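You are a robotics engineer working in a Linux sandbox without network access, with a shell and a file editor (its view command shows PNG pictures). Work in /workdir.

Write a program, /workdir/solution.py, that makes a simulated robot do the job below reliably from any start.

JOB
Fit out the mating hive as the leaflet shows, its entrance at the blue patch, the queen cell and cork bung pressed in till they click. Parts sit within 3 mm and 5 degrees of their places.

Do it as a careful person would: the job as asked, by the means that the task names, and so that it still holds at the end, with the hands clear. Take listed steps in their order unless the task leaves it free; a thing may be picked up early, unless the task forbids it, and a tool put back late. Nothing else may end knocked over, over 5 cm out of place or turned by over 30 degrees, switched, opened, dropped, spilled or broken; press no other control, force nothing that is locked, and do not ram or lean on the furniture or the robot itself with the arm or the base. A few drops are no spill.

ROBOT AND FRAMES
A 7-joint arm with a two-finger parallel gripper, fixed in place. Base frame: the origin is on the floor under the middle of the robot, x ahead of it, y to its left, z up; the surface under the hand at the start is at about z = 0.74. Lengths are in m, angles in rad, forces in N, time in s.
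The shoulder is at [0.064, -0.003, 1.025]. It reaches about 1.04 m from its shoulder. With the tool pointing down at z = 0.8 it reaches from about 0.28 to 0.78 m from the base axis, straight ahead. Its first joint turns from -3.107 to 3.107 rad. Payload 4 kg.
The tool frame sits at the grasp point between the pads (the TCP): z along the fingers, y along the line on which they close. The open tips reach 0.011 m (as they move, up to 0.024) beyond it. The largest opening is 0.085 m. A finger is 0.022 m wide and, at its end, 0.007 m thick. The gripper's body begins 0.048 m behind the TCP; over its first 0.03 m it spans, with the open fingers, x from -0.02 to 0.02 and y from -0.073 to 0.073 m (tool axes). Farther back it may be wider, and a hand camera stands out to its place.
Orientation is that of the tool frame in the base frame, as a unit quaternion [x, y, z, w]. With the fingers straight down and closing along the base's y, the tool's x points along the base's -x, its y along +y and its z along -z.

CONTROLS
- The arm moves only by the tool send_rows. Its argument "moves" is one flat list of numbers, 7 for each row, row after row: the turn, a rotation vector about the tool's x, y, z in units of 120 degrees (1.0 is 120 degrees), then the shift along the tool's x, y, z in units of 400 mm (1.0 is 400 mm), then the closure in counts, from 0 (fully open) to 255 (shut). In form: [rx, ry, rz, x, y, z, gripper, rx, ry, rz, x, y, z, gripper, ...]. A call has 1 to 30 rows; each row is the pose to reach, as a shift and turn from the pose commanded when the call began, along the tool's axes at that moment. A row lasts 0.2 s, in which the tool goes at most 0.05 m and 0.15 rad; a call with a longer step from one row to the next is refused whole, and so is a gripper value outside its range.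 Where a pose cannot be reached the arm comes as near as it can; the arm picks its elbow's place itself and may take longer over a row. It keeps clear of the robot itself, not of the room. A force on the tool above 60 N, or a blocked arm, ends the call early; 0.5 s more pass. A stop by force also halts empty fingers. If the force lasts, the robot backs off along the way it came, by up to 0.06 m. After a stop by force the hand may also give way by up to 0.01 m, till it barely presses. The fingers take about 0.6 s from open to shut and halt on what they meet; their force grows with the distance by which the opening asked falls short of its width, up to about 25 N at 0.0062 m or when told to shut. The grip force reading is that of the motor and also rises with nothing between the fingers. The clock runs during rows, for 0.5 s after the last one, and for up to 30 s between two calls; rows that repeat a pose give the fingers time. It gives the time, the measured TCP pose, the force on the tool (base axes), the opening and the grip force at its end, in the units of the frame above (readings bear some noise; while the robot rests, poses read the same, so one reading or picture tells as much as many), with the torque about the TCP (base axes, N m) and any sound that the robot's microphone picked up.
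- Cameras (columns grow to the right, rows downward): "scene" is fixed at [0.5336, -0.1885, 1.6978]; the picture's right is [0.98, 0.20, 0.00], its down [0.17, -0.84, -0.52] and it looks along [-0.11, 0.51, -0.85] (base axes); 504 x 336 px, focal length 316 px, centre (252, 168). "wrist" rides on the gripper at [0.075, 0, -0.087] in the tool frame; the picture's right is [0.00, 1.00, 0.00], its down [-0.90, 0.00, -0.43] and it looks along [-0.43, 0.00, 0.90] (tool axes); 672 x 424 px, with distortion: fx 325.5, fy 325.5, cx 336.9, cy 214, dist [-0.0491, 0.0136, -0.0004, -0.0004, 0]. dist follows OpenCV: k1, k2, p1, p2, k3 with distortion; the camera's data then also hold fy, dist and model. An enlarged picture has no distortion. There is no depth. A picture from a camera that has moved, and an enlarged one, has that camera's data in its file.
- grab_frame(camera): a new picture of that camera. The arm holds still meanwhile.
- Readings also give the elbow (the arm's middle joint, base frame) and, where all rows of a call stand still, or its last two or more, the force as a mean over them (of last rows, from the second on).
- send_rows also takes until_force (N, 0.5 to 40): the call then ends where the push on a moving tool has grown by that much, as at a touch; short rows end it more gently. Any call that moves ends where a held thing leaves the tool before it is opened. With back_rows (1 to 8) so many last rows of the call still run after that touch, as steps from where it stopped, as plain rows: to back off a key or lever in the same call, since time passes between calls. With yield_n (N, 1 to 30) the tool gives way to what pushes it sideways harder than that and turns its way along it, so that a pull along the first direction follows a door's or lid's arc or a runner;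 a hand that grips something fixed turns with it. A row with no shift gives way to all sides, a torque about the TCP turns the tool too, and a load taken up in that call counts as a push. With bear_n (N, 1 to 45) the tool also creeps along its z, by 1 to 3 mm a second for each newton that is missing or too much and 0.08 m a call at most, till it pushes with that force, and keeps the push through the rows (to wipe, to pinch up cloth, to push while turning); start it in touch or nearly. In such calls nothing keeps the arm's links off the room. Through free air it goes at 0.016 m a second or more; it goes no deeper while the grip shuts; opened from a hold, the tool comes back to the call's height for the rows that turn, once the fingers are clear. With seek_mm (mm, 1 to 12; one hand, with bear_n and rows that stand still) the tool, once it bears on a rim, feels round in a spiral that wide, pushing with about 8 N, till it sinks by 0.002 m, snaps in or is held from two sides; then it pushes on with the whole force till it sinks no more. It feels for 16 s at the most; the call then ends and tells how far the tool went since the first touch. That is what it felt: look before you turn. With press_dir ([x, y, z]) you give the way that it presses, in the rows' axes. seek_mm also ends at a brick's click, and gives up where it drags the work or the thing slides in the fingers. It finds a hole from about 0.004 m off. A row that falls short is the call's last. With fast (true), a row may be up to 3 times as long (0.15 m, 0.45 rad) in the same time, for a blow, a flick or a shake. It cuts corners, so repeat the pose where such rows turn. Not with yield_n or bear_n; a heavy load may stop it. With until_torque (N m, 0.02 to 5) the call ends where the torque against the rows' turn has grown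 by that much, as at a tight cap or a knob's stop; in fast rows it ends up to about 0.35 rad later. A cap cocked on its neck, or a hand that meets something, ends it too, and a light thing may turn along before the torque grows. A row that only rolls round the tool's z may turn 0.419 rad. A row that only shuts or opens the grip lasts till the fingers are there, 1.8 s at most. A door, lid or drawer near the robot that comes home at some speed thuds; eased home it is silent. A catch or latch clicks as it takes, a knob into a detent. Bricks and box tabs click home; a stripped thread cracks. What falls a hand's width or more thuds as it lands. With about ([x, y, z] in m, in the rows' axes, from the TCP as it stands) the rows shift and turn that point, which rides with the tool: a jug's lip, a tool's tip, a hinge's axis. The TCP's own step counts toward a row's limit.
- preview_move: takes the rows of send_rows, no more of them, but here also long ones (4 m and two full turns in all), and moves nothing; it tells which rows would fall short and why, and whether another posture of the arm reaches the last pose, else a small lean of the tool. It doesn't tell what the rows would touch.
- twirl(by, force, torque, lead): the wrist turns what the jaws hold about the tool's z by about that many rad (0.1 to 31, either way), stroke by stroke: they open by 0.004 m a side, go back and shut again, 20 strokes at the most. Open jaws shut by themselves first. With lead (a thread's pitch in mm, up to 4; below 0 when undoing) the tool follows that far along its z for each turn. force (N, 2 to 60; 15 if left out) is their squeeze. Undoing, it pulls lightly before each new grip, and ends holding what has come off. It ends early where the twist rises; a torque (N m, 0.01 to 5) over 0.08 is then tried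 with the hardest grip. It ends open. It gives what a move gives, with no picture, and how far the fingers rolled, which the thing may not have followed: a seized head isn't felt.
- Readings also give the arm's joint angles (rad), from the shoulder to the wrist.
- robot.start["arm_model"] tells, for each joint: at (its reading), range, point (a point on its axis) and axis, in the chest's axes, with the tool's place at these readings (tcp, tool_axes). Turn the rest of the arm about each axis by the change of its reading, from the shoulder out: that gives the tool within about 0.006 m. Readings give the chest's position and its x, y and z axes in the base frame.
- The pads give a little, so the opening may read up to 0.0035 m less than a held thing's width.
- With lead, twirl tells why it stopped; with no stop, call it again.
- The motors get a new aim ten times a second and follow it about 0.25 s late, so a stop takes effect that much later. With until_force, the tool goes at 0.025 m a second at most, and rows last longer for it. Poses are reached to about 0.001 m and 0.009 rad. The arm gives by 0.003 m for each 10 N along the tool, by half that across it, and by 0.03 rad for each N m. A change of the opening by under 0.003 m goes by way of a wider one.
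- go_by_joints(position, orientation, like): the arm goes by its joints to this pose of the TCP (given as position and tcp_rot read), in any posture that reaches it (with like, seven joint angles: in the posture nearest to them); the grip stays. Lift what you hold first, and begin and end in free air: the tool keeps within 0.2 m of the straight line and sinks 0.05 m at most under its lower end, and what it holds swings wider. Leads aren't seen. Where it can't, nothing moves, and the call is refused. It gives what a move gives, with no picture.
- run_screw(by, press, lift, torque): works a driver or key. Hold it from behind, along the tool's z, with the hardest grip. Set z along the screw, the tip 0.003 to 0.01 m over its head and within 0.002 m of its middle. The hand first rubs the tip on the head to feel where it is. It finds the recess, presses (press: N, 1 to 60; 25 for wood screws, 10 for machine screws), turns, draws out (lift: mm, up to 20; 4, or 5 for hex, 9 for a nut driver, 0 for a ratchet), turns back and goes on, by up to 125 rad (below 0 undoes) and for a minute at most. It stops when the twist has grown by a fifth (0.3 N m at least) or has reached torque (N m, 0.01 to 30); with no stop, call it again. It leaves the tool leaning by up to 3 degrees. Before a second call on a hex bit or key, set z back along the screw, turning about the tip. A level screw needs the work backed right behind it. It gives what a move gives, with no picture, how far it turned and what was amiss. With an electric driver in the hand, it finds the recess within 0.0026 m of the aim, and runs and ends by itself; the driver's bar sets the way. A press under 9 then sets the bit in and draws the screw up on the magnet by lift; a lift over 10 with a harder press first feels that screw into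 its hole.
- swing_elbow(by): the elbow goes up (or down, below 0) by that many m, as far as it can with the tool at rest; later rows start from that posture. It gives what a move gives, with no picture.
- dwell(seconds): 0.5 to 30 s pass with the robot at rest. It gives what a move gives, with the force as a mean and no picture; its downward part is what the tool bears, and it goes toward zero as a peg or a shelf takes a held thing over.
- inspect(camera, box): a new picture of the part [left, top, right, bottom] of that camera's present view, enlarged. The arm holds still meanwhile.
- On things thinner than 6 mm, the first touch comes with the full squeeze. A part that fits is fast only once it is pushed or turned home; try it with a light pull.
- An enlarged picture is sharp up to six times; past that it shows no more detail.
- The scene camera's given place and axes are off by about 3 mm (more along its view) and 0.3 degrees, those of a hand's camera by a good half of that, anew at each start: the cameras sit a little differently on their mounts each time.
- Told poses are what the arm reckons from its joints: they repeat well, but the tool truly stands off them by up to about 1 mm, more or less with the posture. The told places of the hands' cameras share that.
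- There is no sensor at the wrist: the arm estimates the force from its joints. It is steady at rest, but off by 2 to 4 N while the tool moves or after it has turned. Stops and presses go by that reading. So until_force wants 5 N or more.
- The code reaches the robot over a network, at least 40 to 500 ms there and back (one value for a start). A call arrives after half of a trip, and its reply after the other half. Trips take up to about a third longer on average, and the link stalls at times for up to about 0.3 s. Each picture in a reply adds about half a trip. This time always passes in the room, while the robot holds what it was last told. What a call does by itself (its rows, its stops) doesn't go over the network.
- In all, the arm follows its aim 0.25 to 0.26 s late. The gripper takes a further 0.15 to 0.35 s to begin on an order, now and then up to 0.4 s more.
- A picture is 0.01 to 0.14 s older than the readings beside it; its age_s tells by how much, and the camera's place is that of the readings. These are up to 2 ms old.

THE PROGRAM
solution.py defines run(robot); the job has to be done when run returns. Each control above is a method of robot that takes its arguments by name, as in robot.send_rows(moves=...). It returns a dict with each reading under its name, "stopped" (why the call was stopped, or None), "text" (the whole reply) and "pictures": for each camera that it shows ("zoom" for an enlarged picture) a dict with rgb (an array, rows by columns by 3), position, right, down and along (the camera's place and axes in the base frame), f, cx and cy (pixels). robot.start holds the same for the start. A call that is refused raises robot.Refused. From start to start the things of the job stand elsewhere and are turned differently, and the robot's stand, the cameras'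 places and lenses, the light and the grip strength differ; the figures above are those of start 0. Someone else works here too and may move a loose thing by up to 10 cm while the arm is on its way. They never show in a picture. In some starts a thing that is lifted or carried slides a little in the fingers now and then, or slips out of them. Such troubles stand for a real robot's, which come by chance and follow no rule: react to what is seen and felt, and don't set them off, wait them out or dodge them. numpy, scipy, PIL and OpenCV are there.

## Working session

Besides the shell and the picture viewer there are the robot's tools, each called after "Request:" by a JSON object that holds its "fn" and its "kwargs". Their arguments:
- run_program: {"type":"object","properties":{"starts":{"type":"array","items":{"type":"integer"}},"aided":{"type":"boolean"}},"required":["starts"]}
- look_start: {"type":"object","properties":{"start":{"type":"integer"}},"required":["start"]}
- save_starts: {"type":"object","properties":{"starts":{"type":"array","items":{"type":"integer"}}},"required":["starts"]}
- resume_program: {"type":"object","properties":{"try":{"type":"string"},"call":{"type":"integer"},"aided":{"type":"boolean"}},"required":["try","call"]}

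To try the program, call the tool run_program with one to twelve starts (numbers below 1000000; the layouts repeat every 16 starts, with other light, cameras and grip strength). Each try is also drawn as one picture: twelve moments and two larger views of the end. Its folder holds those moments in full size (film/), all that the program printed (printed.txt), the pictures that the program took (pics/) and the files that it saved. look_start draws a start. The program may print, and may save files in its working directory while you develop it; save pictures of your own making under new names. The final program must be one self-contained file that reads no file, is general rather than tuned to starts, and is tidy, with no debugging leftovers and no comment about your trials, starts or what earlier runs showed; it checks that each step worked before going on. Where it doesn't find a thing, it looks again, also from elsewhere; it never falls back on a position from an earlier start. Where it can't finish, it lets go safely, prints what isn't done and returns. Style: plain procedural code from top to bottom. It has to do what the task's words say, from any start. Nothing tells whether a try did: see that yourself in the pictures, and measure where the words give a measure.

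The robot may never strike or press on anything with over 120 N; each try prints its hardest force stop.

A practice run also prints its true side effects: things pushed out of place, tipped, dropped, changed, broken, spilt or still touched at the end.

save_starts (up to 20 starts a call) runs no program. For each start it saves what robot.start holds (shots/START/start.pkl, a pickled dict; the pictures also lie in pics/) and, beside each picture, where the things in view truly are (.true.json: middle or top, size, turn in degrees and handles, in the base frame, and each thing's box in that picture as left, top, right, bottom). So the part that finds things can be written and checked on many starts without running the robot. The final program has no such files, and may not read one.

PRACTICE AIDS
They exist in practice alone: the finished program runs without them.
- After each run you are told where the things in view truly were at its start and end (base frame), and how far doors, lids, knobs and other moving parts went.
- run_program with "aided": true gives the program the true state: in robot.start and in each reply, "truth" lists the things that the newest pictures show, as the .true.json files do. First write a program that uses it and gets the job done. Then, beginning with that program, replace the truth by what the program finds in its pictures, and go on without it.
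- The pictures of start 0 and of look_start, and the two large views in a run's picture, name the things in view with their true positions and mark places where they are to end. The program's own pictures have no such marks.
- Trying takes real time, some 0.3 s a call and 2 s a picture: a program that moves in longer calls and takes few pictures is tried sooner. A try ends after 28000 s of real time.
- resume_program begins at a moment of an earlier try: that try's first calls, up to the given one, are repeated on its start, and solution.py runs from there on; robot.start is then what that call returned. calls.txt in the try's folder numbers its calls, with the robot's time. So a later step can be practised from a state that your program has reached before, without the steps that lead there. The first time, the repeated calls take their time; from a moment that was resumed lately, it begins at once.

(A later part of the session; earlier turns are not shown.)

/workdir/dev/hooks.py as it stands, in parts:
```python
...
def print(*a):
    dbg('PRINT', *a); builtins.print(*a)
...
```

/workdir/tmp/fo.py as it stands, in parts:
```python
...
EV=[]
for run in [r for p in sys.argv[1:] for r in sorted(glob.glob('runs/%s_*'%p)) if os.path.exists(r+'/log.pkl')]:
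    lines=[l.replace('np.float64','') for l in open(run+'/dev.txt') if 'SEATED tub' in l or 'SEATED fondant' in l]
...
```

```bash
cd /workdir; ls runs/046_start213/pics | tail -70 | tr '\n' ' '; echo; tail -130 runs/046_start213/calls.txt | tr '\n' ';' | cut -c1-4000; echo; grep -n "^def " solution.py | tail -50
```

```text
473_zoom.json 473_zoom.png 481_zoom.json 481_zoom.png 484_zoom.json 484_zoom.png 485_scene.json 485_scene.png 489_zoom.json 489_zoom.png 493_zoom.json 493_zoom.png 502_zoom.json 502_zoom.png 517_zoom.json 517_zoom.png 520_zoom.json 520_zoom.png 524_zoom.json 524_zoom.png 528_zoom.json 528_zoom.png 529_scene.json 529_scene.png 533_zoom.json 533_zoom.png 537_zoom.json 537_zoom.png 545_zoom.json 545_zoom.png 560_zoom.json 560_zoom.png 563_zoom.json 563_zoom.png 564_scene.json 564_scene.png 568_zoom.json 568_zoom.png 572_zoom.json 572_zoom.png 580_zoom.json 580_zoom.png 596_zoom.json 596_zoom.png 599_zoom.json 599_zoom.png 600_scene.json 600_scene.png 604_zoom.json 604_zoom.png 608_zoom.json 608_zoom.png 617_zoom.json 617_zoom.png 632_zoom.json 632_zoom.png 635_zoom.json 635_zoom.png 636_scene.json 636_scene.png 640_zoom.json 640_zoom.png 644_zoom.json 644_zoom.png 652_zoom.json 652_zoom.png 667_zoom.json 667_zoom.png 671_zoom.json 671_zoom.png 
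496 792.2 s send_rows;497 793.6 s send_rows;498 795.0 s send_rows;499 797.3 s send_rows;500 802.4 s send_rows;501 803.5 s dwell;502 803.7 s inspect;503 805.3 s send_rows;504 806.3 s send_rows;505 807.4 s send_rows;506 808.4 s send_rows;507 810.5 s send_rows;508 812.1 s send_rows;509 813.0 s send_rows;510 814.5 s send_rows;511 816.3 s send_rows;512 817.8 s send_rows;513 819.6 s send_rows;514 820.7 s send_rows;515 821.8 s dwell;516 822.0 s inspect;517 823.9 s send_rows;518 825.0 s dwell;519 825.1 s inspect;520 825.7 s grab_frame;521 833.0 s send_rows;522 834.8 s send_rows;523 836.0 s dwell;524 836.1 s inspect;525 838.1 s send_rows;526 840.0 s send_rows;527 841.1 s dwell;528 841.3 s inspect;529 842.8 s send_rows;530 844.0 s send_rows;531 845.4 s send_rows;532 846.9 s send_rows;533 849.1 s send_rows;534 852.6 s send_rows;535 853.7 s dwell;536 853.9 s inspect;537 855.6 s send_rows;538 856.6 s send_rows;539 857.7 s send_rows;540 858.7 s send_rows;541 861.0 s send_rows;542 862.4 s send_rows;543 864.8 s send_rows;544 865.8 s send_rows;545 867.2 s send_rows;546 869.0 s send_rows;547 870.5 s send_rows;548 872.3 s send_rows;549 873.4 s send_rows;550 874.5 s dwell;551 874.7 s inspect;552 876.6 s send_rows;553 877.8 s dwell;554 877.9 s inspect;555 878.3 s grab_frame;556 885.6 s send_rows;557 887.5 s send_rows;558 888.6 s dwell;559 888.8 s inspect;560 890.7 s send_rows;561 892.7 s send_rows;562 893.9 s dwell;563 894.2 s inspect;564 895.6 s send_rows;565 896.7 s send_rows;566 898.9 s send_rows;567 901.0 s send_rows;568 903.3 s send_rows;569 910.0 s send_rows;570 911.4 s send_rows;571 912.6 s dwell;572 912.9 s inspect;573 914.6 s send_rows;574 915.6 s send_rows;575 916.6 s send_rows;576 917.7 s send_rows;577 919.5 s send_rows;578 921.4 s send_rows;579 922.5 s send_rows;580 924.0 s send_rows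;581 925.8 s send_rows;582 927.2 s send_rows;583 928.9 s send_rows;584 929.9 s send_rows;585 931.1 s dwell;586 931.2 s inspect;587 933.1 s send_rows;588 934.3 s dwell;589 934.4 s inspect;590 934.9 s grab_frame;591 940.4 s send_rows;592 942.2 s send_rows;593 943.4 s dwell;594 943.5 s inspect;595 945.3 s send_rows;596 947.0 s send_rows;597 948.1 s dwell;598 948.2 s inspect;599 949.7 s send_rows;600 950.9 s send_rows;601 952.8 s send_rows;602 954.4 s send_rows;603 956.6 s send_rows;604 961.8 s send_rows;605 962.9 s dwell;606 963.0 s inspect;607 964.5 s send_rows;608 965.6 s send_rows;609 966.6 s send_rows;610 967.6 s send_rows;611 969.9 s send_rows;612 971.5 s send_rows;613 973.9 s send_rows;614 975.0 s send_rows;615 976.4 s send_rows;616 978.3 s send_rows;617 979.7 s send_rows;618 981.4 s send_rows;619 982.4 s send_rows;620 983.5 s dwell;621 983.7 s inspect;622 985.6 s send_rows;623 986.8 s dwell;624 986.9 s inspect;625 989.1 s send_rows;

1286:def look_closely(name, pose):
1301:def find_again(name, likely):
1355:def pinch(spot, tilt, width, cost=0.0):
1360:def grasps_for(name):
1378:def pinches_from(hand, face, width, pose):
1391:def odd_grasps(name):
1405:def spins_of(name):
1411:def seat_of(name):
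1416:def seats_of(name):
1420:def upright(tool):
1425:def way_out(name, tool):
1431:def hand_room(tool, opening, name, enough=6.0):
1439:def strain(tool, rise):
1453:def taking_cost(name, tool, width):
1460:def putting_cost(name, tool, width):
1470:def cheapest(name, grasp, poses, rise, cost_at, limit):
1483:def plan_move(name, grasps, targets, rise):
1503:def bench_poses(name, attitudes):
1519:def first_ample(plans):
1529:def supposing(changes, planner, *arguments):
1538:def plan_step(name, grasps, targets, beyond):
1550:def plan_aside(name, grasps, seats=()):
1556:def ample(plan):
1560:def plan_onward(name, grasps):
1567:def free_if(name, changes):
1572:def cost_of(plan):
1576:def plan_with_twin(name, plan):
1590:def plan_for(name):
1615:def above(pose, height):
1622:def home_in(goal, heights, way=UP, point=(0, 0, 0)):
1633:def feel_round():
1641:def holding(plan):
1645:def all_in_place():
1657:def take(plan):
1694:def look_in_hand(view):
1713:def look_at_work(name):
1726:def let_go(plan):
1736:def insert(plan):
1779:def set_down(plan):
1791:def fondant_in_tub(view):
1802:def seen_in_seat(name):
1828:def off_seat(name, pose):
1835:def tips_over(name, pose, height, opening):
1842:def centre_tub():
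1854:def touch_top(name, pose):
1860:def centre_fondant(pose):
1871:def press_home(name, pose, force):
1878:def settle(name, leeway=1.4):
1897:def install(name):
1937:def run(robot):
```

```bash
cd /workdir; sed -n '/^def install/,$p' solution.py
```

```text
def install(name):
    """Get a part into its seat, and tell whether it sits there."""
    places, jams = state["places"], 0
    state["failures"] = []
    find_leaflet()
    for _ in range(14):
        if name not in places and not find_again(name, [seat_of(name)]):
            return False
        if off_seat(name, places[name]) < (10 if name in LOOSE else 3.5):
            pose = places[name]
            if settle(name):
                return True
            places[name] = pose
        plan = plan_for(name)
        if plan is None:
            return False
        if not take(plan):
            continue
        part, state["clicked"] = plan["name"], False
        arrived = insert(plan) if plan.get("seated") else set_down(plan)
        if not arrived and holding(plan):
            jams += 1
            state["failures"].append(plan["target"] @ plan["pose"])
            if not set_down(dict(plan, target=plan["source"])) and holding(plan):
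                feel(shift(z=-200) @ state["aim"])
        pose = state["tool"] @ state["held"][1]
        if holding(plan):
            let_go(plan)
        else:
            state["held"] = None
            move(above(state["aim"], 60))
        over_seat = length((middle_of(name, pose) - middle_of(name, seat_of(name)))[:2]) < 12
        if plan.get("seated") and over_seat and settle(name):
            return True
        state["set aside"] += [part] if arrived and part != name else []
        if jams > 3 or not find_again(part, [pose, plan["source"], plan["target"]]):
            return False
    return False


def run(robot):
    state.clear()
    state.update({"robot": robot, "held": None, "mount": MOUNT, "lag": np.zeros(3), "clicked": False, "done": [], "set aside": [],
                  "places": {"robot": shift(*SHOULDER[:2], TABLE)}, "table": np.zeros((1, 3)), "gains": np.ones(3), "light": 1.0})
    take_readings(robot.start)
    state.update(aim=state["tool"], closure=255 * max(0.0, 1 - state["opening"] / 85),
                 lens=view_of(robot.start["pictures"]["wrist"]))
    move(shift(z=max(0, 1100 - state["aim"][2, 3])) @ state["aim"], 45)
    go_by_joints(from_polar((polar(state["aim"])[0], 430, 1130, 0, 0, 0)))
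    if find_floor():
        survey()
        for name in SEATS:
            if name == "crown":
                settle("fondant", 2.1)
            if not install(name):
                break
            state["done"].append(name)
    move(above(state["aim"], 80))
    missing = [name for name in SEATS if name not in state["done"]]
    print("Not fitted: " + ", ".join(missing) if missing else "The hive is fitted out.")
```

```bash
cd /workdir; sed -n '1615,1896p' solution.py
```

```text
def above(pose, height):
    """The pose lifted by a height, or by as much of it as the arm reaches."""
    while height > 0 and posture(shift(z=height) @ pose) is None:
        height -= 5
    return shift(z=max(height, 0)) @ pose


def home_in(goal, heights, way=UP, point=(0, 0, 0)):
    """Near a pose in steps, and learn on the way how far the arm keeps a point of the tool off its aim there."""
    for height in heights:
        lag = apply(state["aim"], point) - apply(state["tool"], point)
        state["lag"] = 0.6 * state["lag"] + 0.4 * lag.clip(-1.2, 1.2)
        stopped = move(shift(*(state["lag"] + height * way)) @ goal, stride=12.0, rest=1, until_force=10)
        if stopped:
            return stopped
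    return None


def feel_round():
    """Bear lightly on a rim and feel round till the held part sinks in.  Gives how far it sank."""
    top = state["tool"][2, 3]
    send([state["aim"]] * 2, bear_n=8, seek_mm=3, press_dir=(-state["aim"][2, :3]).tolist())
    state["aim"] = state["tool"]
    return top - state["tool"][2, 3]


def holding(plan):
    return abs(state["opening"] - plan["width"]) < min(3.5, plan["width"] / 2)


def all_in_place():
    """Tell whether the loose parts near the hand are where they were, and find those again that are not."""
    view, places, calm = snap(), state["places"], True
    for name, pose in [item for item in places.items() if item[0] in SEATS and item[0] not in (*RACK, "gate", *state["done"])]:
        near = length(apply(pose, skin_of(name))[:, :2] - view["tool"][:2, 3]).min() < 170
        if near and colour_share(name, pose, [view])[1] > 0.5:
            score, seen = relocate(name, pose, view, 120)
            if score < 0.3 or length(middle_of(name, seen) - middle_of(name, pose)) > 6:
                calm &= find_again(name, [pose]) and length(middle_of(name, places[name]) - middle_of(name, pose)) < 4
    return calm


def take(plan):
    """Pick a part up, and tell whether the fingers hold it."""
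    name, pose = plan["name"], plan["source"]
    goal = pose @ plan["pose"]
    skin, way = apply(goal, hand_model(plan["opening"])["skin"]), way_out(name, goal)
    over = min((corners_of(name, pose) @ way).max() - (skin @ way).min(), 45)
    hover = shift(*((over + 14) * way)) @ goal
    if not (travel(above(hover, max(46, TABLE + 116 - over - skin[:, 2].min())), 85 if way[2] > 0.7 else plan["opening"])):
        state["failures"].append(goal)
        return False
    if not all_in_place():
        return False
    grip(plan["opening"])
    if not travel(hover):
        state["failures"].append(goal)
        return False
    score, seen = relocate(name, pose, snap(corners_of(name, pose), 20), 60)
    if score < (0.75 * SURE if state["failures"] else SURE) or length(middle_of(name, seen) - middle_of(name, pose)) > 5:
        move(above(hover, 85))
        if find_again(name, [pose]) and length(middle_of(name, state["places"][name]) - middle_of(name, pose)) < 4:
            state["failures"].append(goal)
        return False
    state["places"][name], goal = seen, seen @ plan["pose"]
    stopped = home_in(goal, [over + 8, over + 4], way) or feel(shift(*state["lag"]) @ goal)
    if not stopped or pose_gap(goal, state["tool"]) < 3:
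        grip(plan["width"] - 3.5 if name == "cell" and plan["width"] > 30 else 0)
        if holding(plan):
            state["held"] = (name, inverse(plan["pose"]))
            del state["places"][name]
            feel(shift(*(35 * (seen[:3, 2] if seen[2, 2] > 0.99 else UP))) @ state["aim"], force=25, stride=5)
            return True
        grip(plan["opening"])
    state["failures"].append(goal)
    move(shift(*((over + 30) * way)) @ goal)
    return False


def look_in_hand(view):
    """Measure how the part lies in the fingers; it may have slid down or swung there."""
    name, in_hand = state["held"]
    pose, tool = view["tool"] @ in_hand, view["tool"]
    pivot, found = upright(tool @ shift(z=15)), []
    slides = [shift(z=-down) for down in (0, 3, 6, 9, 13)]
    swings = [shift(z=-down) @ slip for down in (1, 6) for k in range(-18, 19, 6) for slip in (turn(y=k), shift(k))]
    for slips, spread, doubt in ((slides, (0.8, 0.3, 1.5, 1, 1.2, 0.5), 0.0), (swings, (2, 0.3, 3, 1, 3, 0.5), 0.12)):
        if not found or best_first(found)[0][0] < 0.62:
            for slip in slips:
                seen, score, _ = fit(name, pivot @ slip @ inverse(pivot) @ pose, [view], spread, pivot)
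                score *= min(1.0, colours_on(name, seen, view)[1] / 0.25)
                found.append((score - doubt - 0.003 * pose_gap(pose, seen), seen))
    score, seen = best_first(found)[0]
    if score > 0.8 * SURE and colours_on(name, pose, view)[1] > 0.2:
        state["held"] = (name, inverse(tool) @ seen)
    return score


def look_at_work(name):
    """Measure the held part and its seat in one picture."""
    base = SEATS[name][0]
    view = snap(np.concatenate([corners_of(name, state["tool"] @ state["held"][1]), corners_of(name, seat_of(name))]), 25)
    look_in_hand(view)
    view["screens"].append((model_of(name), view["tool"] @ state["held"][1], 1.0))
    pose, support, _ = fit(base, state["places"][base], [view], (1, 1, 0.3, 0.05, 0.05, 0.3))
    if support > SURE and name not in ("crown", "roof"):
        change = pose @ inverse(state["places"][base])
        for part in ("crown",) if base == "crown" else ("floor", *state["done"]):
            state["places"][part] = change @ state["places"][part]


def let_go(plan):
    """Open the fingers a little, note where the part is left, and draw the hand away."""
    name, in_hand = state["held"]
    move(shift(z=state["tool"][2, 3] - state["aim"][2, 3]) @ state["aim"])
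    state["held"], state["places"][name] = None, state["tool"] @ in_hand
    grip(plan["width"] + (10 if hand_room(state["tool"], plan["width"] + 10, name) > 2 else 4))
    feel(shift(*(28 * way_out(name, state["aim"]))) @ state["aim"], force=12, stride=5)
    move(above(state["aim"], 35))


def insert(plan):
    """Carry the held part to its seat and ease it in.  Tells whether it went in, and leaves the fingers shut."""
    name, entry = plan["name"], SEATS[plan["name"]][2]
    way_round, hangs = inverse(seat_of(name)) @ plan["target"], kind_of(name) == "frame"

    def tool_at(x=0.0, y=0.0, z=0.0):
        return seat_of(name) @ shift(x, y, z) @ way_round @ inverse(state["held"][1])

    def is_in(height):
        slack = 8.0 if name in ("gate", "excluder", "tub", "fondant") else 4.5 if hangs else 2.5
        return state["tool"][2, 3] < tool_at(z=height + slack)[2, 3] or name in ROUND and state["clicked"]

    def lower(x, y, height):
        for z, stride in ((max(entry - 8, height), 1.5), (height + 3, 4.0), (height or -12, 1.0)):
            if tool_at(z=z)[2, 3] < state["aim"][2, 3] and feel(shift(*state["lag"]) @ tool_at(x, y, z), stride=stride):
                return True
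        return False

    aside = 2.5 if name in RACK else 1.2
    for attempt, (x, y) in enumerate(((0, 0), (0, 0), (0, aside), (0, -aside), (1.2, 0), (-1.2, 0))):
        if not (holding(plan) and travel(tool_at(0, -35 if name == "gate" else 0, entry + 18))):
            return False
        look_at_work(name)
        if name == "gate" and not feel(tool_at(0, -8, entry + 14)):
            look_at_work(name)
        height = putting_cost(name, tool_at(), plan["width"])[1].get("height", plan["height"])
        leading = apply(inverse(tool_at()) @ seat_of(name), (0, 0, 70 if hangs else 0))
        state["clicked"] = False
        stopped = (not holding(plan) or home_in(tool_at(x, y), entry + np.array([10, 7, 4.5, 2.5]), point=leading)
                   or lower(x, y, height))
        if not holding(plan):
            return False
        if not is_in(height) or hangs and stopped:
            look_in_hand(snap(corners_of(name, state["tool"] @ state["held"][1]), 25))
        if not is_in(height) and (not hangs or attempt > 3):
            if feel_round() > 20:
                lower(0, 0, height)
        if is_in(height) and not (hangs and stopped and attempt < 4 and not is_in(1.7)):
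            return holding(plan)
        feel(shift(z=tool_at(z=entry + 14)[2, 3] - state["aim"][2, 3]) @ state["aim"], force=25)
    return False


def set_down(plan):
    """Carry the held part to its patch of the table and lower it till it rests there."""
    name = plan["name"]
    if not (holding(plan) and travel(shift(z=20) @ plan["target"] @ inverse(state["held"][1]))):
        return False
    look_in_hand(snap(corners_of(name, state["tool"] @ state["held"][1]), 25))
    goal = plan["target"] @ inverse(state["held"][1])
    if not feel(shift(z=4) @ goal):
        feel(shift(z=-4) @ goal, force=6, stride=1)
    return holding(plan)


def fondant_in_tub(view):
    """The fondant's pose in the tub, with a score; there only its top shows, brighter than all round it."""
    rims = [rim_of(15.2 + more, 42.2 + more, 80) for more in (-0.7, 0.7)]
    poses = [seat_of("fondant") @ shift(x, y) @ turn(z=yaw)
             for x in np.arange(-7.2, 7.3, 0.4) for y in np.arange(-8, 8.1, 0.4) for yaw in np.arange(-6.4, 6.5, 0.8)]
    inner, outer = (np.log(10 + sample(view["rgb"], project(view, np.array([apply(pose, rim) for pose in poses]))[0]).mean(2))
                    for rim in rims)
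    scores = np.tanh((inner - outer) / 0.25).mean(1)
    return scores.max() - 0.15, poses[scores.argmax()]


def seen_in_seat(name):
    """The pose in which pictures show a part in or near its seat, from a second side if need be; or None."""
    seat, base = seat_of(name), "floor" if name in ("crown", "roof") else SEATS[name][0]
    middle, front = middle_of(name, seat), -state["places"]["floor"][:3, 1]
    spread = np.array([1, 1, 1, 0.5, 0.1 if kind_of(name) == "frame" else 0.5, 0.5])
    on_spacers = [(seat @ shift(x, 0, 9), 3.5, 0.02) for x in (-9, 9) if kind_of(name) == "frame"]
    grip(85)
    near = name != "gate" and length(apply(inverse(state["tool"]), middle) - (0, 0, 110)) < 110
    for direction in (None if near else UP + 0.4 * front * (name == "gate"), UP + 0.6 * front):
        if direction is None or look_over(middle, 230 + model_of(name)["size"] / 3, direction):
            toward_feeder = np.sign(state["aim"][:3, 1] @ state["places"]["floor"][:3, 0])
            views = side_by_side(corners_of(name, seat), [(0, 0), (60 * toward_feeder, 0)][:1 if name in LOOSE else 2])
            pose, support, _ = fit(base, state["places"][base], views, (1.5, 1.5, 1, 0.05, 0.05, 0.3))
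            for view in views if support > SURE else ():
                view["camera"] = state["places"][base] @ inverse(pose) @ view["camera"]
            if name == "fondant":
                score, pose = fondant_in_tub(views[0])
            else:
                score, pose = best_first((support - doubt, pose)
                                         for guess, slack, doubt in ((seat, 1.2, 0), (seat, 5, 0.1), *on_spacers)
                                         for pose, support, _ in [fit(name, guess, views, slack * spread)])[0]
            if score > 0.8 * SURE and (off_seat(name, pose) < 3 or name in LOOSE and abs(pose[2, 3] - seat[2, 3]) < 3):
                return pose
    return None


def off_seat(name, pose):
    """How far a part is from its seat; 5 degrees count as 3.5 mm."""
    seat = seat_of(name)
    return max(length(middle_of(name, pose) - middle_of(name, seat)),
               0.7 * min(length(rotation_of(inverse(seat @ spin) @ pose)) for spin in spins_of(name)))


def tips_over(name, pose, height, opening):
    """Bring the finger tips over a part's middle.  Gives the tool's pose with the tips at a height on it, or None."""
    tool = min((pose @ spin @ shift(z=height + tip_reach(opening)) @ DOWN for spin in spins_of(name)),
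               key=lambda tool: strain(tool, 30))
    return tool if travel(shift(z=30) @ tool, opening) and not home_in(tool, (24, 20)) else None


def centre_tub():
    """Spread the fingers in the tub, and sweep them to where its long walls belong."""
    seat = seat_of("tub")
    tool = tips_over("tub", seat, 85, 76)
    if tool is not None and not feel(shift(*state["lag"]) @ tool):
        for opening in (76, 85):
            grip(opening)
            for x in (-11, 10.5, 0):
                feel(shift(*(state["lag"] + x * seat[:3, 0])) @ tool, force=12, stride=3)
    move(above(state["aim"], 80))


def touch_top(name, pose):
    """Set the shut fingers on a part's top, and tell whether they touch it."""
    tool = tips_over(name, pose, model_of(name)["high"][2], 0)
    return tool is not None and (feel(shift(z=3) @ tool) or feel(shift(z=-8) @ tool, force=6, stride=1))


def centre_fondant(pose):
    """Work the fondant to the middle of the tub under the finger tips, in ever shorter strokes along the tub."""
    seat = seat_of("fondant")
    way = 1.13 * (seat - pose)[:2, 3] - 1.1 * unit(pose[:2, 3] - SHOULDER[:2])  # the arm gives outward as it presses
    if touch_top("fondant", pose):
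        strokes = np.repeat([0, 3.5, -3.2, 2.7, -2.2, 1.7, -1.2, 0], 3)
        send([shift(*(min(k / 2, 1) * way + stroke * seat[:2, 1]), -2.5) @ state["aim"] for k, stroke in enumerate(strokes)])
        move(shift(z=9) @ state["aim"], 6, rest=1)
    move(above(state["aim"], 75))


def press_home(name, pose, force):
    if touch_top(name, pose):
        send([state["aim"]] * 14, bear_n=force)
        state["aim"] = state["tool"]
    move(above(state["aim"], 80))


def settle(name, leeway=1.4):
    """Tell whether a part sits in its seat.  Loose fits are eased to its middle, and plugs pressed till they click."""
    state["places"][name] = seat_of(name)
    for attempt, limit in enumerate((leeway, *np.linspace(1.5, 2.4, 7), np.inf)):
        tub = seen_in_seat("tub") if name == "fondant" else None
        pose = seen_in_seat(name)
        if pose is None:
            return False
        state["places"][name], tub = blend(seat_of(name), pose, 0.5), pose if name == "tub" else tub
        if tub is not None and off_seat("tub", tub) > limit + 0.15 * attempt:
            centre_tub()
        elif name == "fondant" and off_seat(name, pose) > limit:
            centre_fondant(pose)
        elif attempt < 2 and name in ROUND and not state["clicked"]:
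            press_home(name, pose, 20 + 15 * attempt)
        else:
            return off_seat(name, pose) < 3 or name in LOOSE
```

```bash
cd /workdir; cat dev/off.py; cat runs/046_start213/pics/560_zoom.json
```

```text
"""offline helpers"""
import sys,pickle,numpy as np,cv2,time,os,glob
os.chdir('/workdir')
np.set_printoptions(suppress=True,precision=2,linewidth=200)
for _f in sorted(glob.glob('dev/p[0-9].py')): exec(compile(open(_f).read(),_f,'exec'))
TN={'hive body':'body','floor grille':'grille','feeder tub':'tub','comb frame':'frame','fondant block':'fondant','entrance gate':'gate','crown board':'crown','hive roof':'roof','queen excluder':'excluder','queen cell':'cell','cork bung':'bung','leaflet':'leaflet'}
def rundir(run):
    if isinstance(run,int): return sorted(glob.glob('runs/%03d_*'%run))[0]
    return run if run.startswith('runs') else 'runs/'+run
def load(run):
    D=pickle.load(open(rundir(run)+'/log.pkl','rb'))
    state.clear();state.update(held=None,places={},table=D.get("table",np.zeros((1,3))),gains=D.get("gains",np.ones(3)),light=D.get("light",1.0),failures=[],done=[]);state["set aside"]=[]
    take_readings(D['start']);state['lens']=view_of(D['start']['pictures']['wrist'])
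    state['mount']=state['told mount']=MOUNT;state['woff']=(state['lens']['camera']@inverse(MOUNT))[:3,3]-state['tool'][:3,3];state['aim']=state['tool']
    return D
def V(e,mount=None):
    if e['picture']['rgb'] is None: e['picture']['rgb']=cv2.imdecode(e['picture']['jpg'],1)
    v=view_of(e['picture']);v['tool']=e['tool'] if 'new' in e else shift(*-state['woff'])@v['camera']@inverse(MOUNT);v['camera']=v['tool']@(e['mount'] if mount is None else mount)
    v['screens']=[(hand_model(e['opening'])['fingers'],v['tool'],1.0)];v['raw']=e['picture']['rgb'];return v
def brief(T): return '%s %s'%(np.round(T[:3,3],2),np.round(rotation_of(T),2))
def bright(im,g=.75): return ((np.clip(im,0,255)/255.)**g*255).astype(np.uint8)
def dots(im,px,col=(0,255,255),r=10,k=1):
    for q in px:
        q=(q+.5)*k-.5
        if abs(q).max()<5000: cv2.circle(im,(int(q[0]*16),int(q[1]*16)),r,col,-1,cv2.LINE_AA,4)
    return im
def draw(v,items,k=1,screens=None):
    im=bright(v.get('raw',v['rgb']))
    if k!=1: im=cv2.resize(im,None,fx=k,fy=k,interpolation=cv2.INTER_CUBIC)
    im=np.ascontiguousarray(im)
    cols=[(0,255,255),(255,0,255),(0,255,0),(255,0,0),(80,80,255)]
    for i,(n,p) in enumerate(items):
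        dots(im,project(v,visible_dots(n,p,v,screens_for(n) if screens is None else screens)[0])[0],cols[i%5],k=k)
    return im
def mont(ims,n):
    w=max(i.shape[1] for i in ims);h=max(i.shape[0] for i in ims)
    W=np.zeros((h*((len(ims)+n-1)//n),w*n,3),np.uint8)
    for k,i in enumerate(ims): W[h*(k//n):h*(k//n)+i.shape[0],w*(k%n):w*(k%n)+i.shape[1]]=i
    return W
def save(im,n='tmp/a.png'): cv2.imwrite(n,np.ascontiguousarray(im[...,::-1]))
def label(im,t,y=14): 
    im=np.ascontiguousarray(im);cv2.putText(im,t,(4,y),0,.5,(0,0,0),3);cv2.putText(im,t,(4,y),0,.5,(255,255,0),1);return im
SURV=sorted(glob.glob('runs/009_*'))+sorted(glob.glob('runs/010_*'))
def rect(v,T,z,xr,yr,s=4,axis=2,step=10,g=.7):
    xs=np.arange(xr[0],xr[1],1/s);ys=np.arange(yr[1],yr[0],-1/s);X,Y=np.meshgrid(xs,ys)
    L=[X,Y];L.insert(axis,X*0+z)
    q=project(v,apply(T,np.stack(L,-1)))[0].astype(np.float32)
    im=bright(cv2.remap(v['raw'],q[...,0],q[...,1],cv2.INTER_CUBIC),g)
    for x in range(int(np.ceil(xr[0]/step))*step,xr[1],step):
        cv2.putText(im,str(x),(int((x-xr[0])*s)-10,10),0,.35,(0,255,255))
        for y in range(int(np.ceil(yr[0]/step))*step,yr[1],step):
            cv2.circle(im,(int((x-xr[0])*s),int((yr[1]-y)*s)),1,(0,255,255),-1)
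            cv2.putText(im,str(y),(0,int((yr[1]-y)*s)+3),0,.35,(0,255,255))
    return im
def true_pose(t):
    k=TN[t['name']];c=np.array(t['centre'])*1000
    if k=='body': return shift(*c)@turn(z=t['yaw'])@shift(0,5,-50)
    return shift(*c)@turn(z=t['yaw'])@turn(y=t.get('tilt',0) if k=='cell' else 0)@shift(0,0,-MODELS[k]['middle'][2])
def true_places(entries):
    T={};fr={}
    for e in entries:
        for t in e['truth'] or []:
            if t['name'] not in TN: continue
            if TN[t['name']]=='frame': fr[round(t['centre'][1]*100)]=true_pose(t)
            else: T[TN[t['name']]]=true_pose(t)
    for i,k in enumerate(sorted(fr,reverse=True)): T['frame %d'%(i+1)]=fr[k]
    return T
def edge_report(name,obs,edges,reach=2.0,axes=None):
    """obs = [(view,pose,screens)]; for each edge: 3D offset (model frame) of the strongest image edge"""
    for a,b in np.array(edges,float).reshape(-1,2,3):
        P0,W0=dotted([(a,b)],max(1.0,length(b-a)/20));A=[];r=[]
        for v,T,scr in obs:
            P=apply(T,P0);W=W0@T[:3,:3].T;eye=v['camera'][:3,3]
            q,d=project(v,P);ok=in_frame(v,q,8)&~hidden(eye,P,[(model_of(name),T,-.4)]+v['screens']+scr)
            if ok.sum()<3: continue
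            P,W,q,d=P[ok],W[ok],q[ok],d[ok];t=unit(project(v,P+.1*W)[0]-q);n=t[:,::-1]*[1,-1]
            sc=v['focal']/d.mean();Lp=max(reach*sc,2.5);s=np.arange(-Lp-1,Lp+1.01,.25)
            pr=sum(sample(v['rgb'],q[:,None]+n[:,None]*s[None,:,None]+t[:,None]*k) for k in(-3,-1.5,0,1.5,3))/5
            G=length(pr[:,6:]-pr[:,:-6]).mean(0);s=s[3:-3];j=G.argmax()
            if j in(0,len(s)-1) or G[j]<3: continue
            w=np.maximum(G-.7*G[j],0)*(abs(s-s[j])<2);o=(w*s).sum()/w.sum()
            J=np.array([((project(v,P+.1*T[:3,k])[0]-q)*n).sum(1).mean()*10 for k in range(3)])
            A.append(J/sc);r.append(o/sc)
        if not A: print(a,b,'unseen');continue
        A=np.array(A);r=np.array(r);w=np.ones(len(r))
        if axes is not None: A=A*axes
        for _ in range(8):
            x=np.linalg.solve(A.T@(A*w[:,None])+.01*np.eye(3),A.T@(w*r));w=1/(1+((A@x-r)/.25)**2)
        print(a,b,'n',len(r),'offset',x,'res %.2f'%np.median(abs(A@x-r)))
dbg=lambda *a:None
{"position": [0.5789, 0.0215, 1.0543], "right": [-0.0018, -1.0, -0.0024], "down": [-0.9044, 0.0006, 0.4268], "along": [-0.4268, 0.003, -0.9044], "f": 325.0, "cx": 352.4, "cy": 222.9, "age_s": 0.02}
```

```bash
cd /workdir; grep -n "grab_frame\|\"scene\"" solution.py; grep -n -A12 "^SEATS" solution.py; for s in $(seq 212 223); do d=runs/046_start$s; echo "$s: $(ls $d/pics | grep scene.png | sort -n | sed 's/_scene.png//' | tr '\n' ' ')"; done
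```

```text
1115:    view, places = view_of(state["robot"].grab_frame(camera="scene")["pictures"]["scene"]), state["places"]
1323:SEATS = {"grille": ("floor", shift(-35, 0, -6), 7), "body": ("floor", shift(), 11),
1324-         "gate": ("body", shift(-35, -71.4, 0), 25), "excluder": ("body", shift(57), 97),
1325-         "tub": ("body", shift(91), 100), "fondant": ("body", shift(91, 0, 4), 96),
1326-         **{f"frame {k + 1}": ("body", shift(33 * k - 99, 0, 18), 12) for k in range(5)},
1327-         "crown": ("body", shift(z=94), 7), "cell": ("crown", shift(-49.5, 0, -12), 24),
1328-         "bung": ("crown", shift(91, 0, 6), 6), "roof": ("body", shift(z=92), 28)}
1329-ONE_WAY_ROUND = ("floor", "combs", "body", "crown")
1330-ROUND = ("bung", "cell")
1331-LOOSE = ("tub", "fondant")
1332-# Where a part is pinched: a frame along whose y the fingers close, the width between them, half the breadth of the
1333-# faces that they press, and how far down and up these faces the pads may go.
1334-ACROSS = turn(z=90)
1335-ENDS = turn(x=90), turn(x=-90)
212: 000 047 099 138 284 326 363 416 453 490 529 568 740 849 883 918 952 
213: 000 046 099 138 177 220 260 294 332 368 407 446 485 529 564 600 636 
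214: 000 046 101 140 178 221 260 294 350 386 425 464 503 547 582 618 654 
215: 000 045 095 291 329 372 409 442 479 515 554 953 989 1092 1126 1162 1196 
216: 000 045 097 139 178 221 259 377 414 450 485 524 564 611 645 751 788 
217: 000 045 093 134 172 215 255 289 327 363 402 438 476 544 579 615 651 
218: 000 045 098 251 288 401 438 491 550 585 624 663 701 748 782 817 853 
219: 000 046 095 134 172 216 319 355 394 430 482 522 561 608 643 679 713 
220: 000 046 099 138 179 222 260 313 374 410 449 488 527 571 606 642 733 
221: 000 068 115 255 291 333 370 423 460 495 534 573 611 710 744 779 813 
222: 000 044 096 190 283 400 437 470 507 542 788 826 864 907 941 977 1014 
223: 000 046 099 138 176 220 259 293 331 367 406 445 484 528 565 812 847 
```

```bash
cd /workdir; cat > tmp/ver.py <<'E'
import sys,glob,cv2,numpy as np,os,re
run=sys.argv[1];which=sys.argv[2]
N=['0','survey','grille','body','gate','excluder','tub','fondant','f1','f2','f3','f4','f5','crown','cell','bung','roof']
ims=[]
for d in sorted(glob.glob('runs/%s_*'%run)):
    P=sorted(glob.glob(d+'/pics/*.png'),key=lambda p:int(os.path.basename(p).split('_')[0]))
    sc=[i for i,p in enumerate(P) if 'scene' in p]
    num=lambda i:int(os.path.basename(P[i]).split('_')[0])
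    if which=='len':
        print(d[-3:],' '.join('%s:%d'%(N[k],(num(sc[k+1]) if k+1<len(sc) else num(len(P)-1))-num(sc[k])) for k in range(2,len(sc))));continue
    k=N.index(which)+1
    i=sc[k]-1 if k<len(sc) else len(P)-1
    i-=int(sys.argv[3]) if len(sys.argv)>3 else 0
    im=cv2.imread(P[i]);s=min(480/im.shape[1],330/im.shape[0]);im=cv2.resize(im,None,fx=s,fy=s,interpolation=cv2.INTER_AREA)
    im=((im/255.)**.8*255).astype(np.uint8)
    t=d[-3:]+' #%d'%num(i);cv2.putText(im,t,(4,14),0,.5,(0,0,0),3);cv2.putText(im,t,(4,14),0,.5,(0,255,255),1);ims.append(im)
if ims:
    n=4;w=max(i.shape[1] for i in ims);h=max(i.shape[0] for i in ims)
    W=np.zeros((h*((len(ims)+n-1)//n),w*n,3),np.uint8)
    for k,i in enumerate(ims): W[h*(k//n):h*(k//n)+i.shape[0],w*(k%n):w*(k%n)+i.shape[1]]=i
    cv2.imwrite('tmp/v_%s.png'%which,W)
E
python3 tmp/ver.py 046 len; python3 tmp/ver.py 046 f5 2; python3 tmp/ver.py 046 bung;python3 tmp/ver.py 046 cell; python3 tmp/ver.py 046 gate; python3 tmp/ver.py 046 grille
```

```text
212 grille:39 body:146 gate:42 excluder:37 tub:53 fondant:37 f1:37 f2:39 f3:39 f4:172 f5:109 crown:34 cell:35 bung:34 roof:87
213 grille:39 body:39 gate:43 excluder:40 tub:34 fondant:38 f1:36 f2:39 f3:39 f4:39 f5:44 crown:35 cell:36 bung:36 roof:35
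214 grille:39 body:38 gate:43 excluder:39 tub:34 fondant:56 f1:36 f2:39 f3:39 f4:39 f5:44 crown:35 cell:36 bung:36 roof:35
215 grille:196 body:38 gate:43 excluder:37 tub:33 fondant:37 f1:36 f2:39 f3:399 f4:36 f5:103 crown:34 cell:36 bung:34 roof:34
216 grille:42 body:39 gate:43 excluder:38 tub:118 fondant:37 f1:36 f2:35 f3:39 f4:40 f5:47 crown:34 cell:106 bung:37 roof:37
217 grille:41 body:38 gate:43 excluder:40 tub:34 fondant:38 f1:36 f2:39 f3:36 f4:38 f5:68 crown:35 cell:36 bung:36 roof:33
218 grille:153 body:37 gate:113 excluder:37 tub:53 fondant:59 f1:35 f2:39 f3:39 f4:38 f5:47 crown:34 cell:35 bung:36 roof:36
219 grille:39 body:38 gate:44 excluder:103 tub:36 fondant:39 f1:36 f2:52 f3:40 f4:39 f5:47 crown:35 cell:36 bung:34 roof:35
220 grille:39 body:41 gate:43 excluder:38 tub:53 fondant:61 f1:36 f2:39 f3:39 f4:39 f5:44 crown:35 cell:36 bung:91 roof:34
221 grille:140 body:36 gate:42 excluder:37 tub:53 fondant:37 f1:35 f2:39 f3:39 f4:38 f5:99 crown:34 cell:35 bung:34 roof:33
222 grille:94 body:93 gate:117 excluder:37 tub:33 fondant:37 f1:35 f2:246 f3:38 f4:38 f5:43 crown:34 cell:36 bung:37 roof:34
223 grille:39 body:38 gate:44 excluder:39 tub:34 fondant:38 f1:36 f2:39 f3:39 f4:39 f5:44 crown:37 cell:247 bung:35 roof:34
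```

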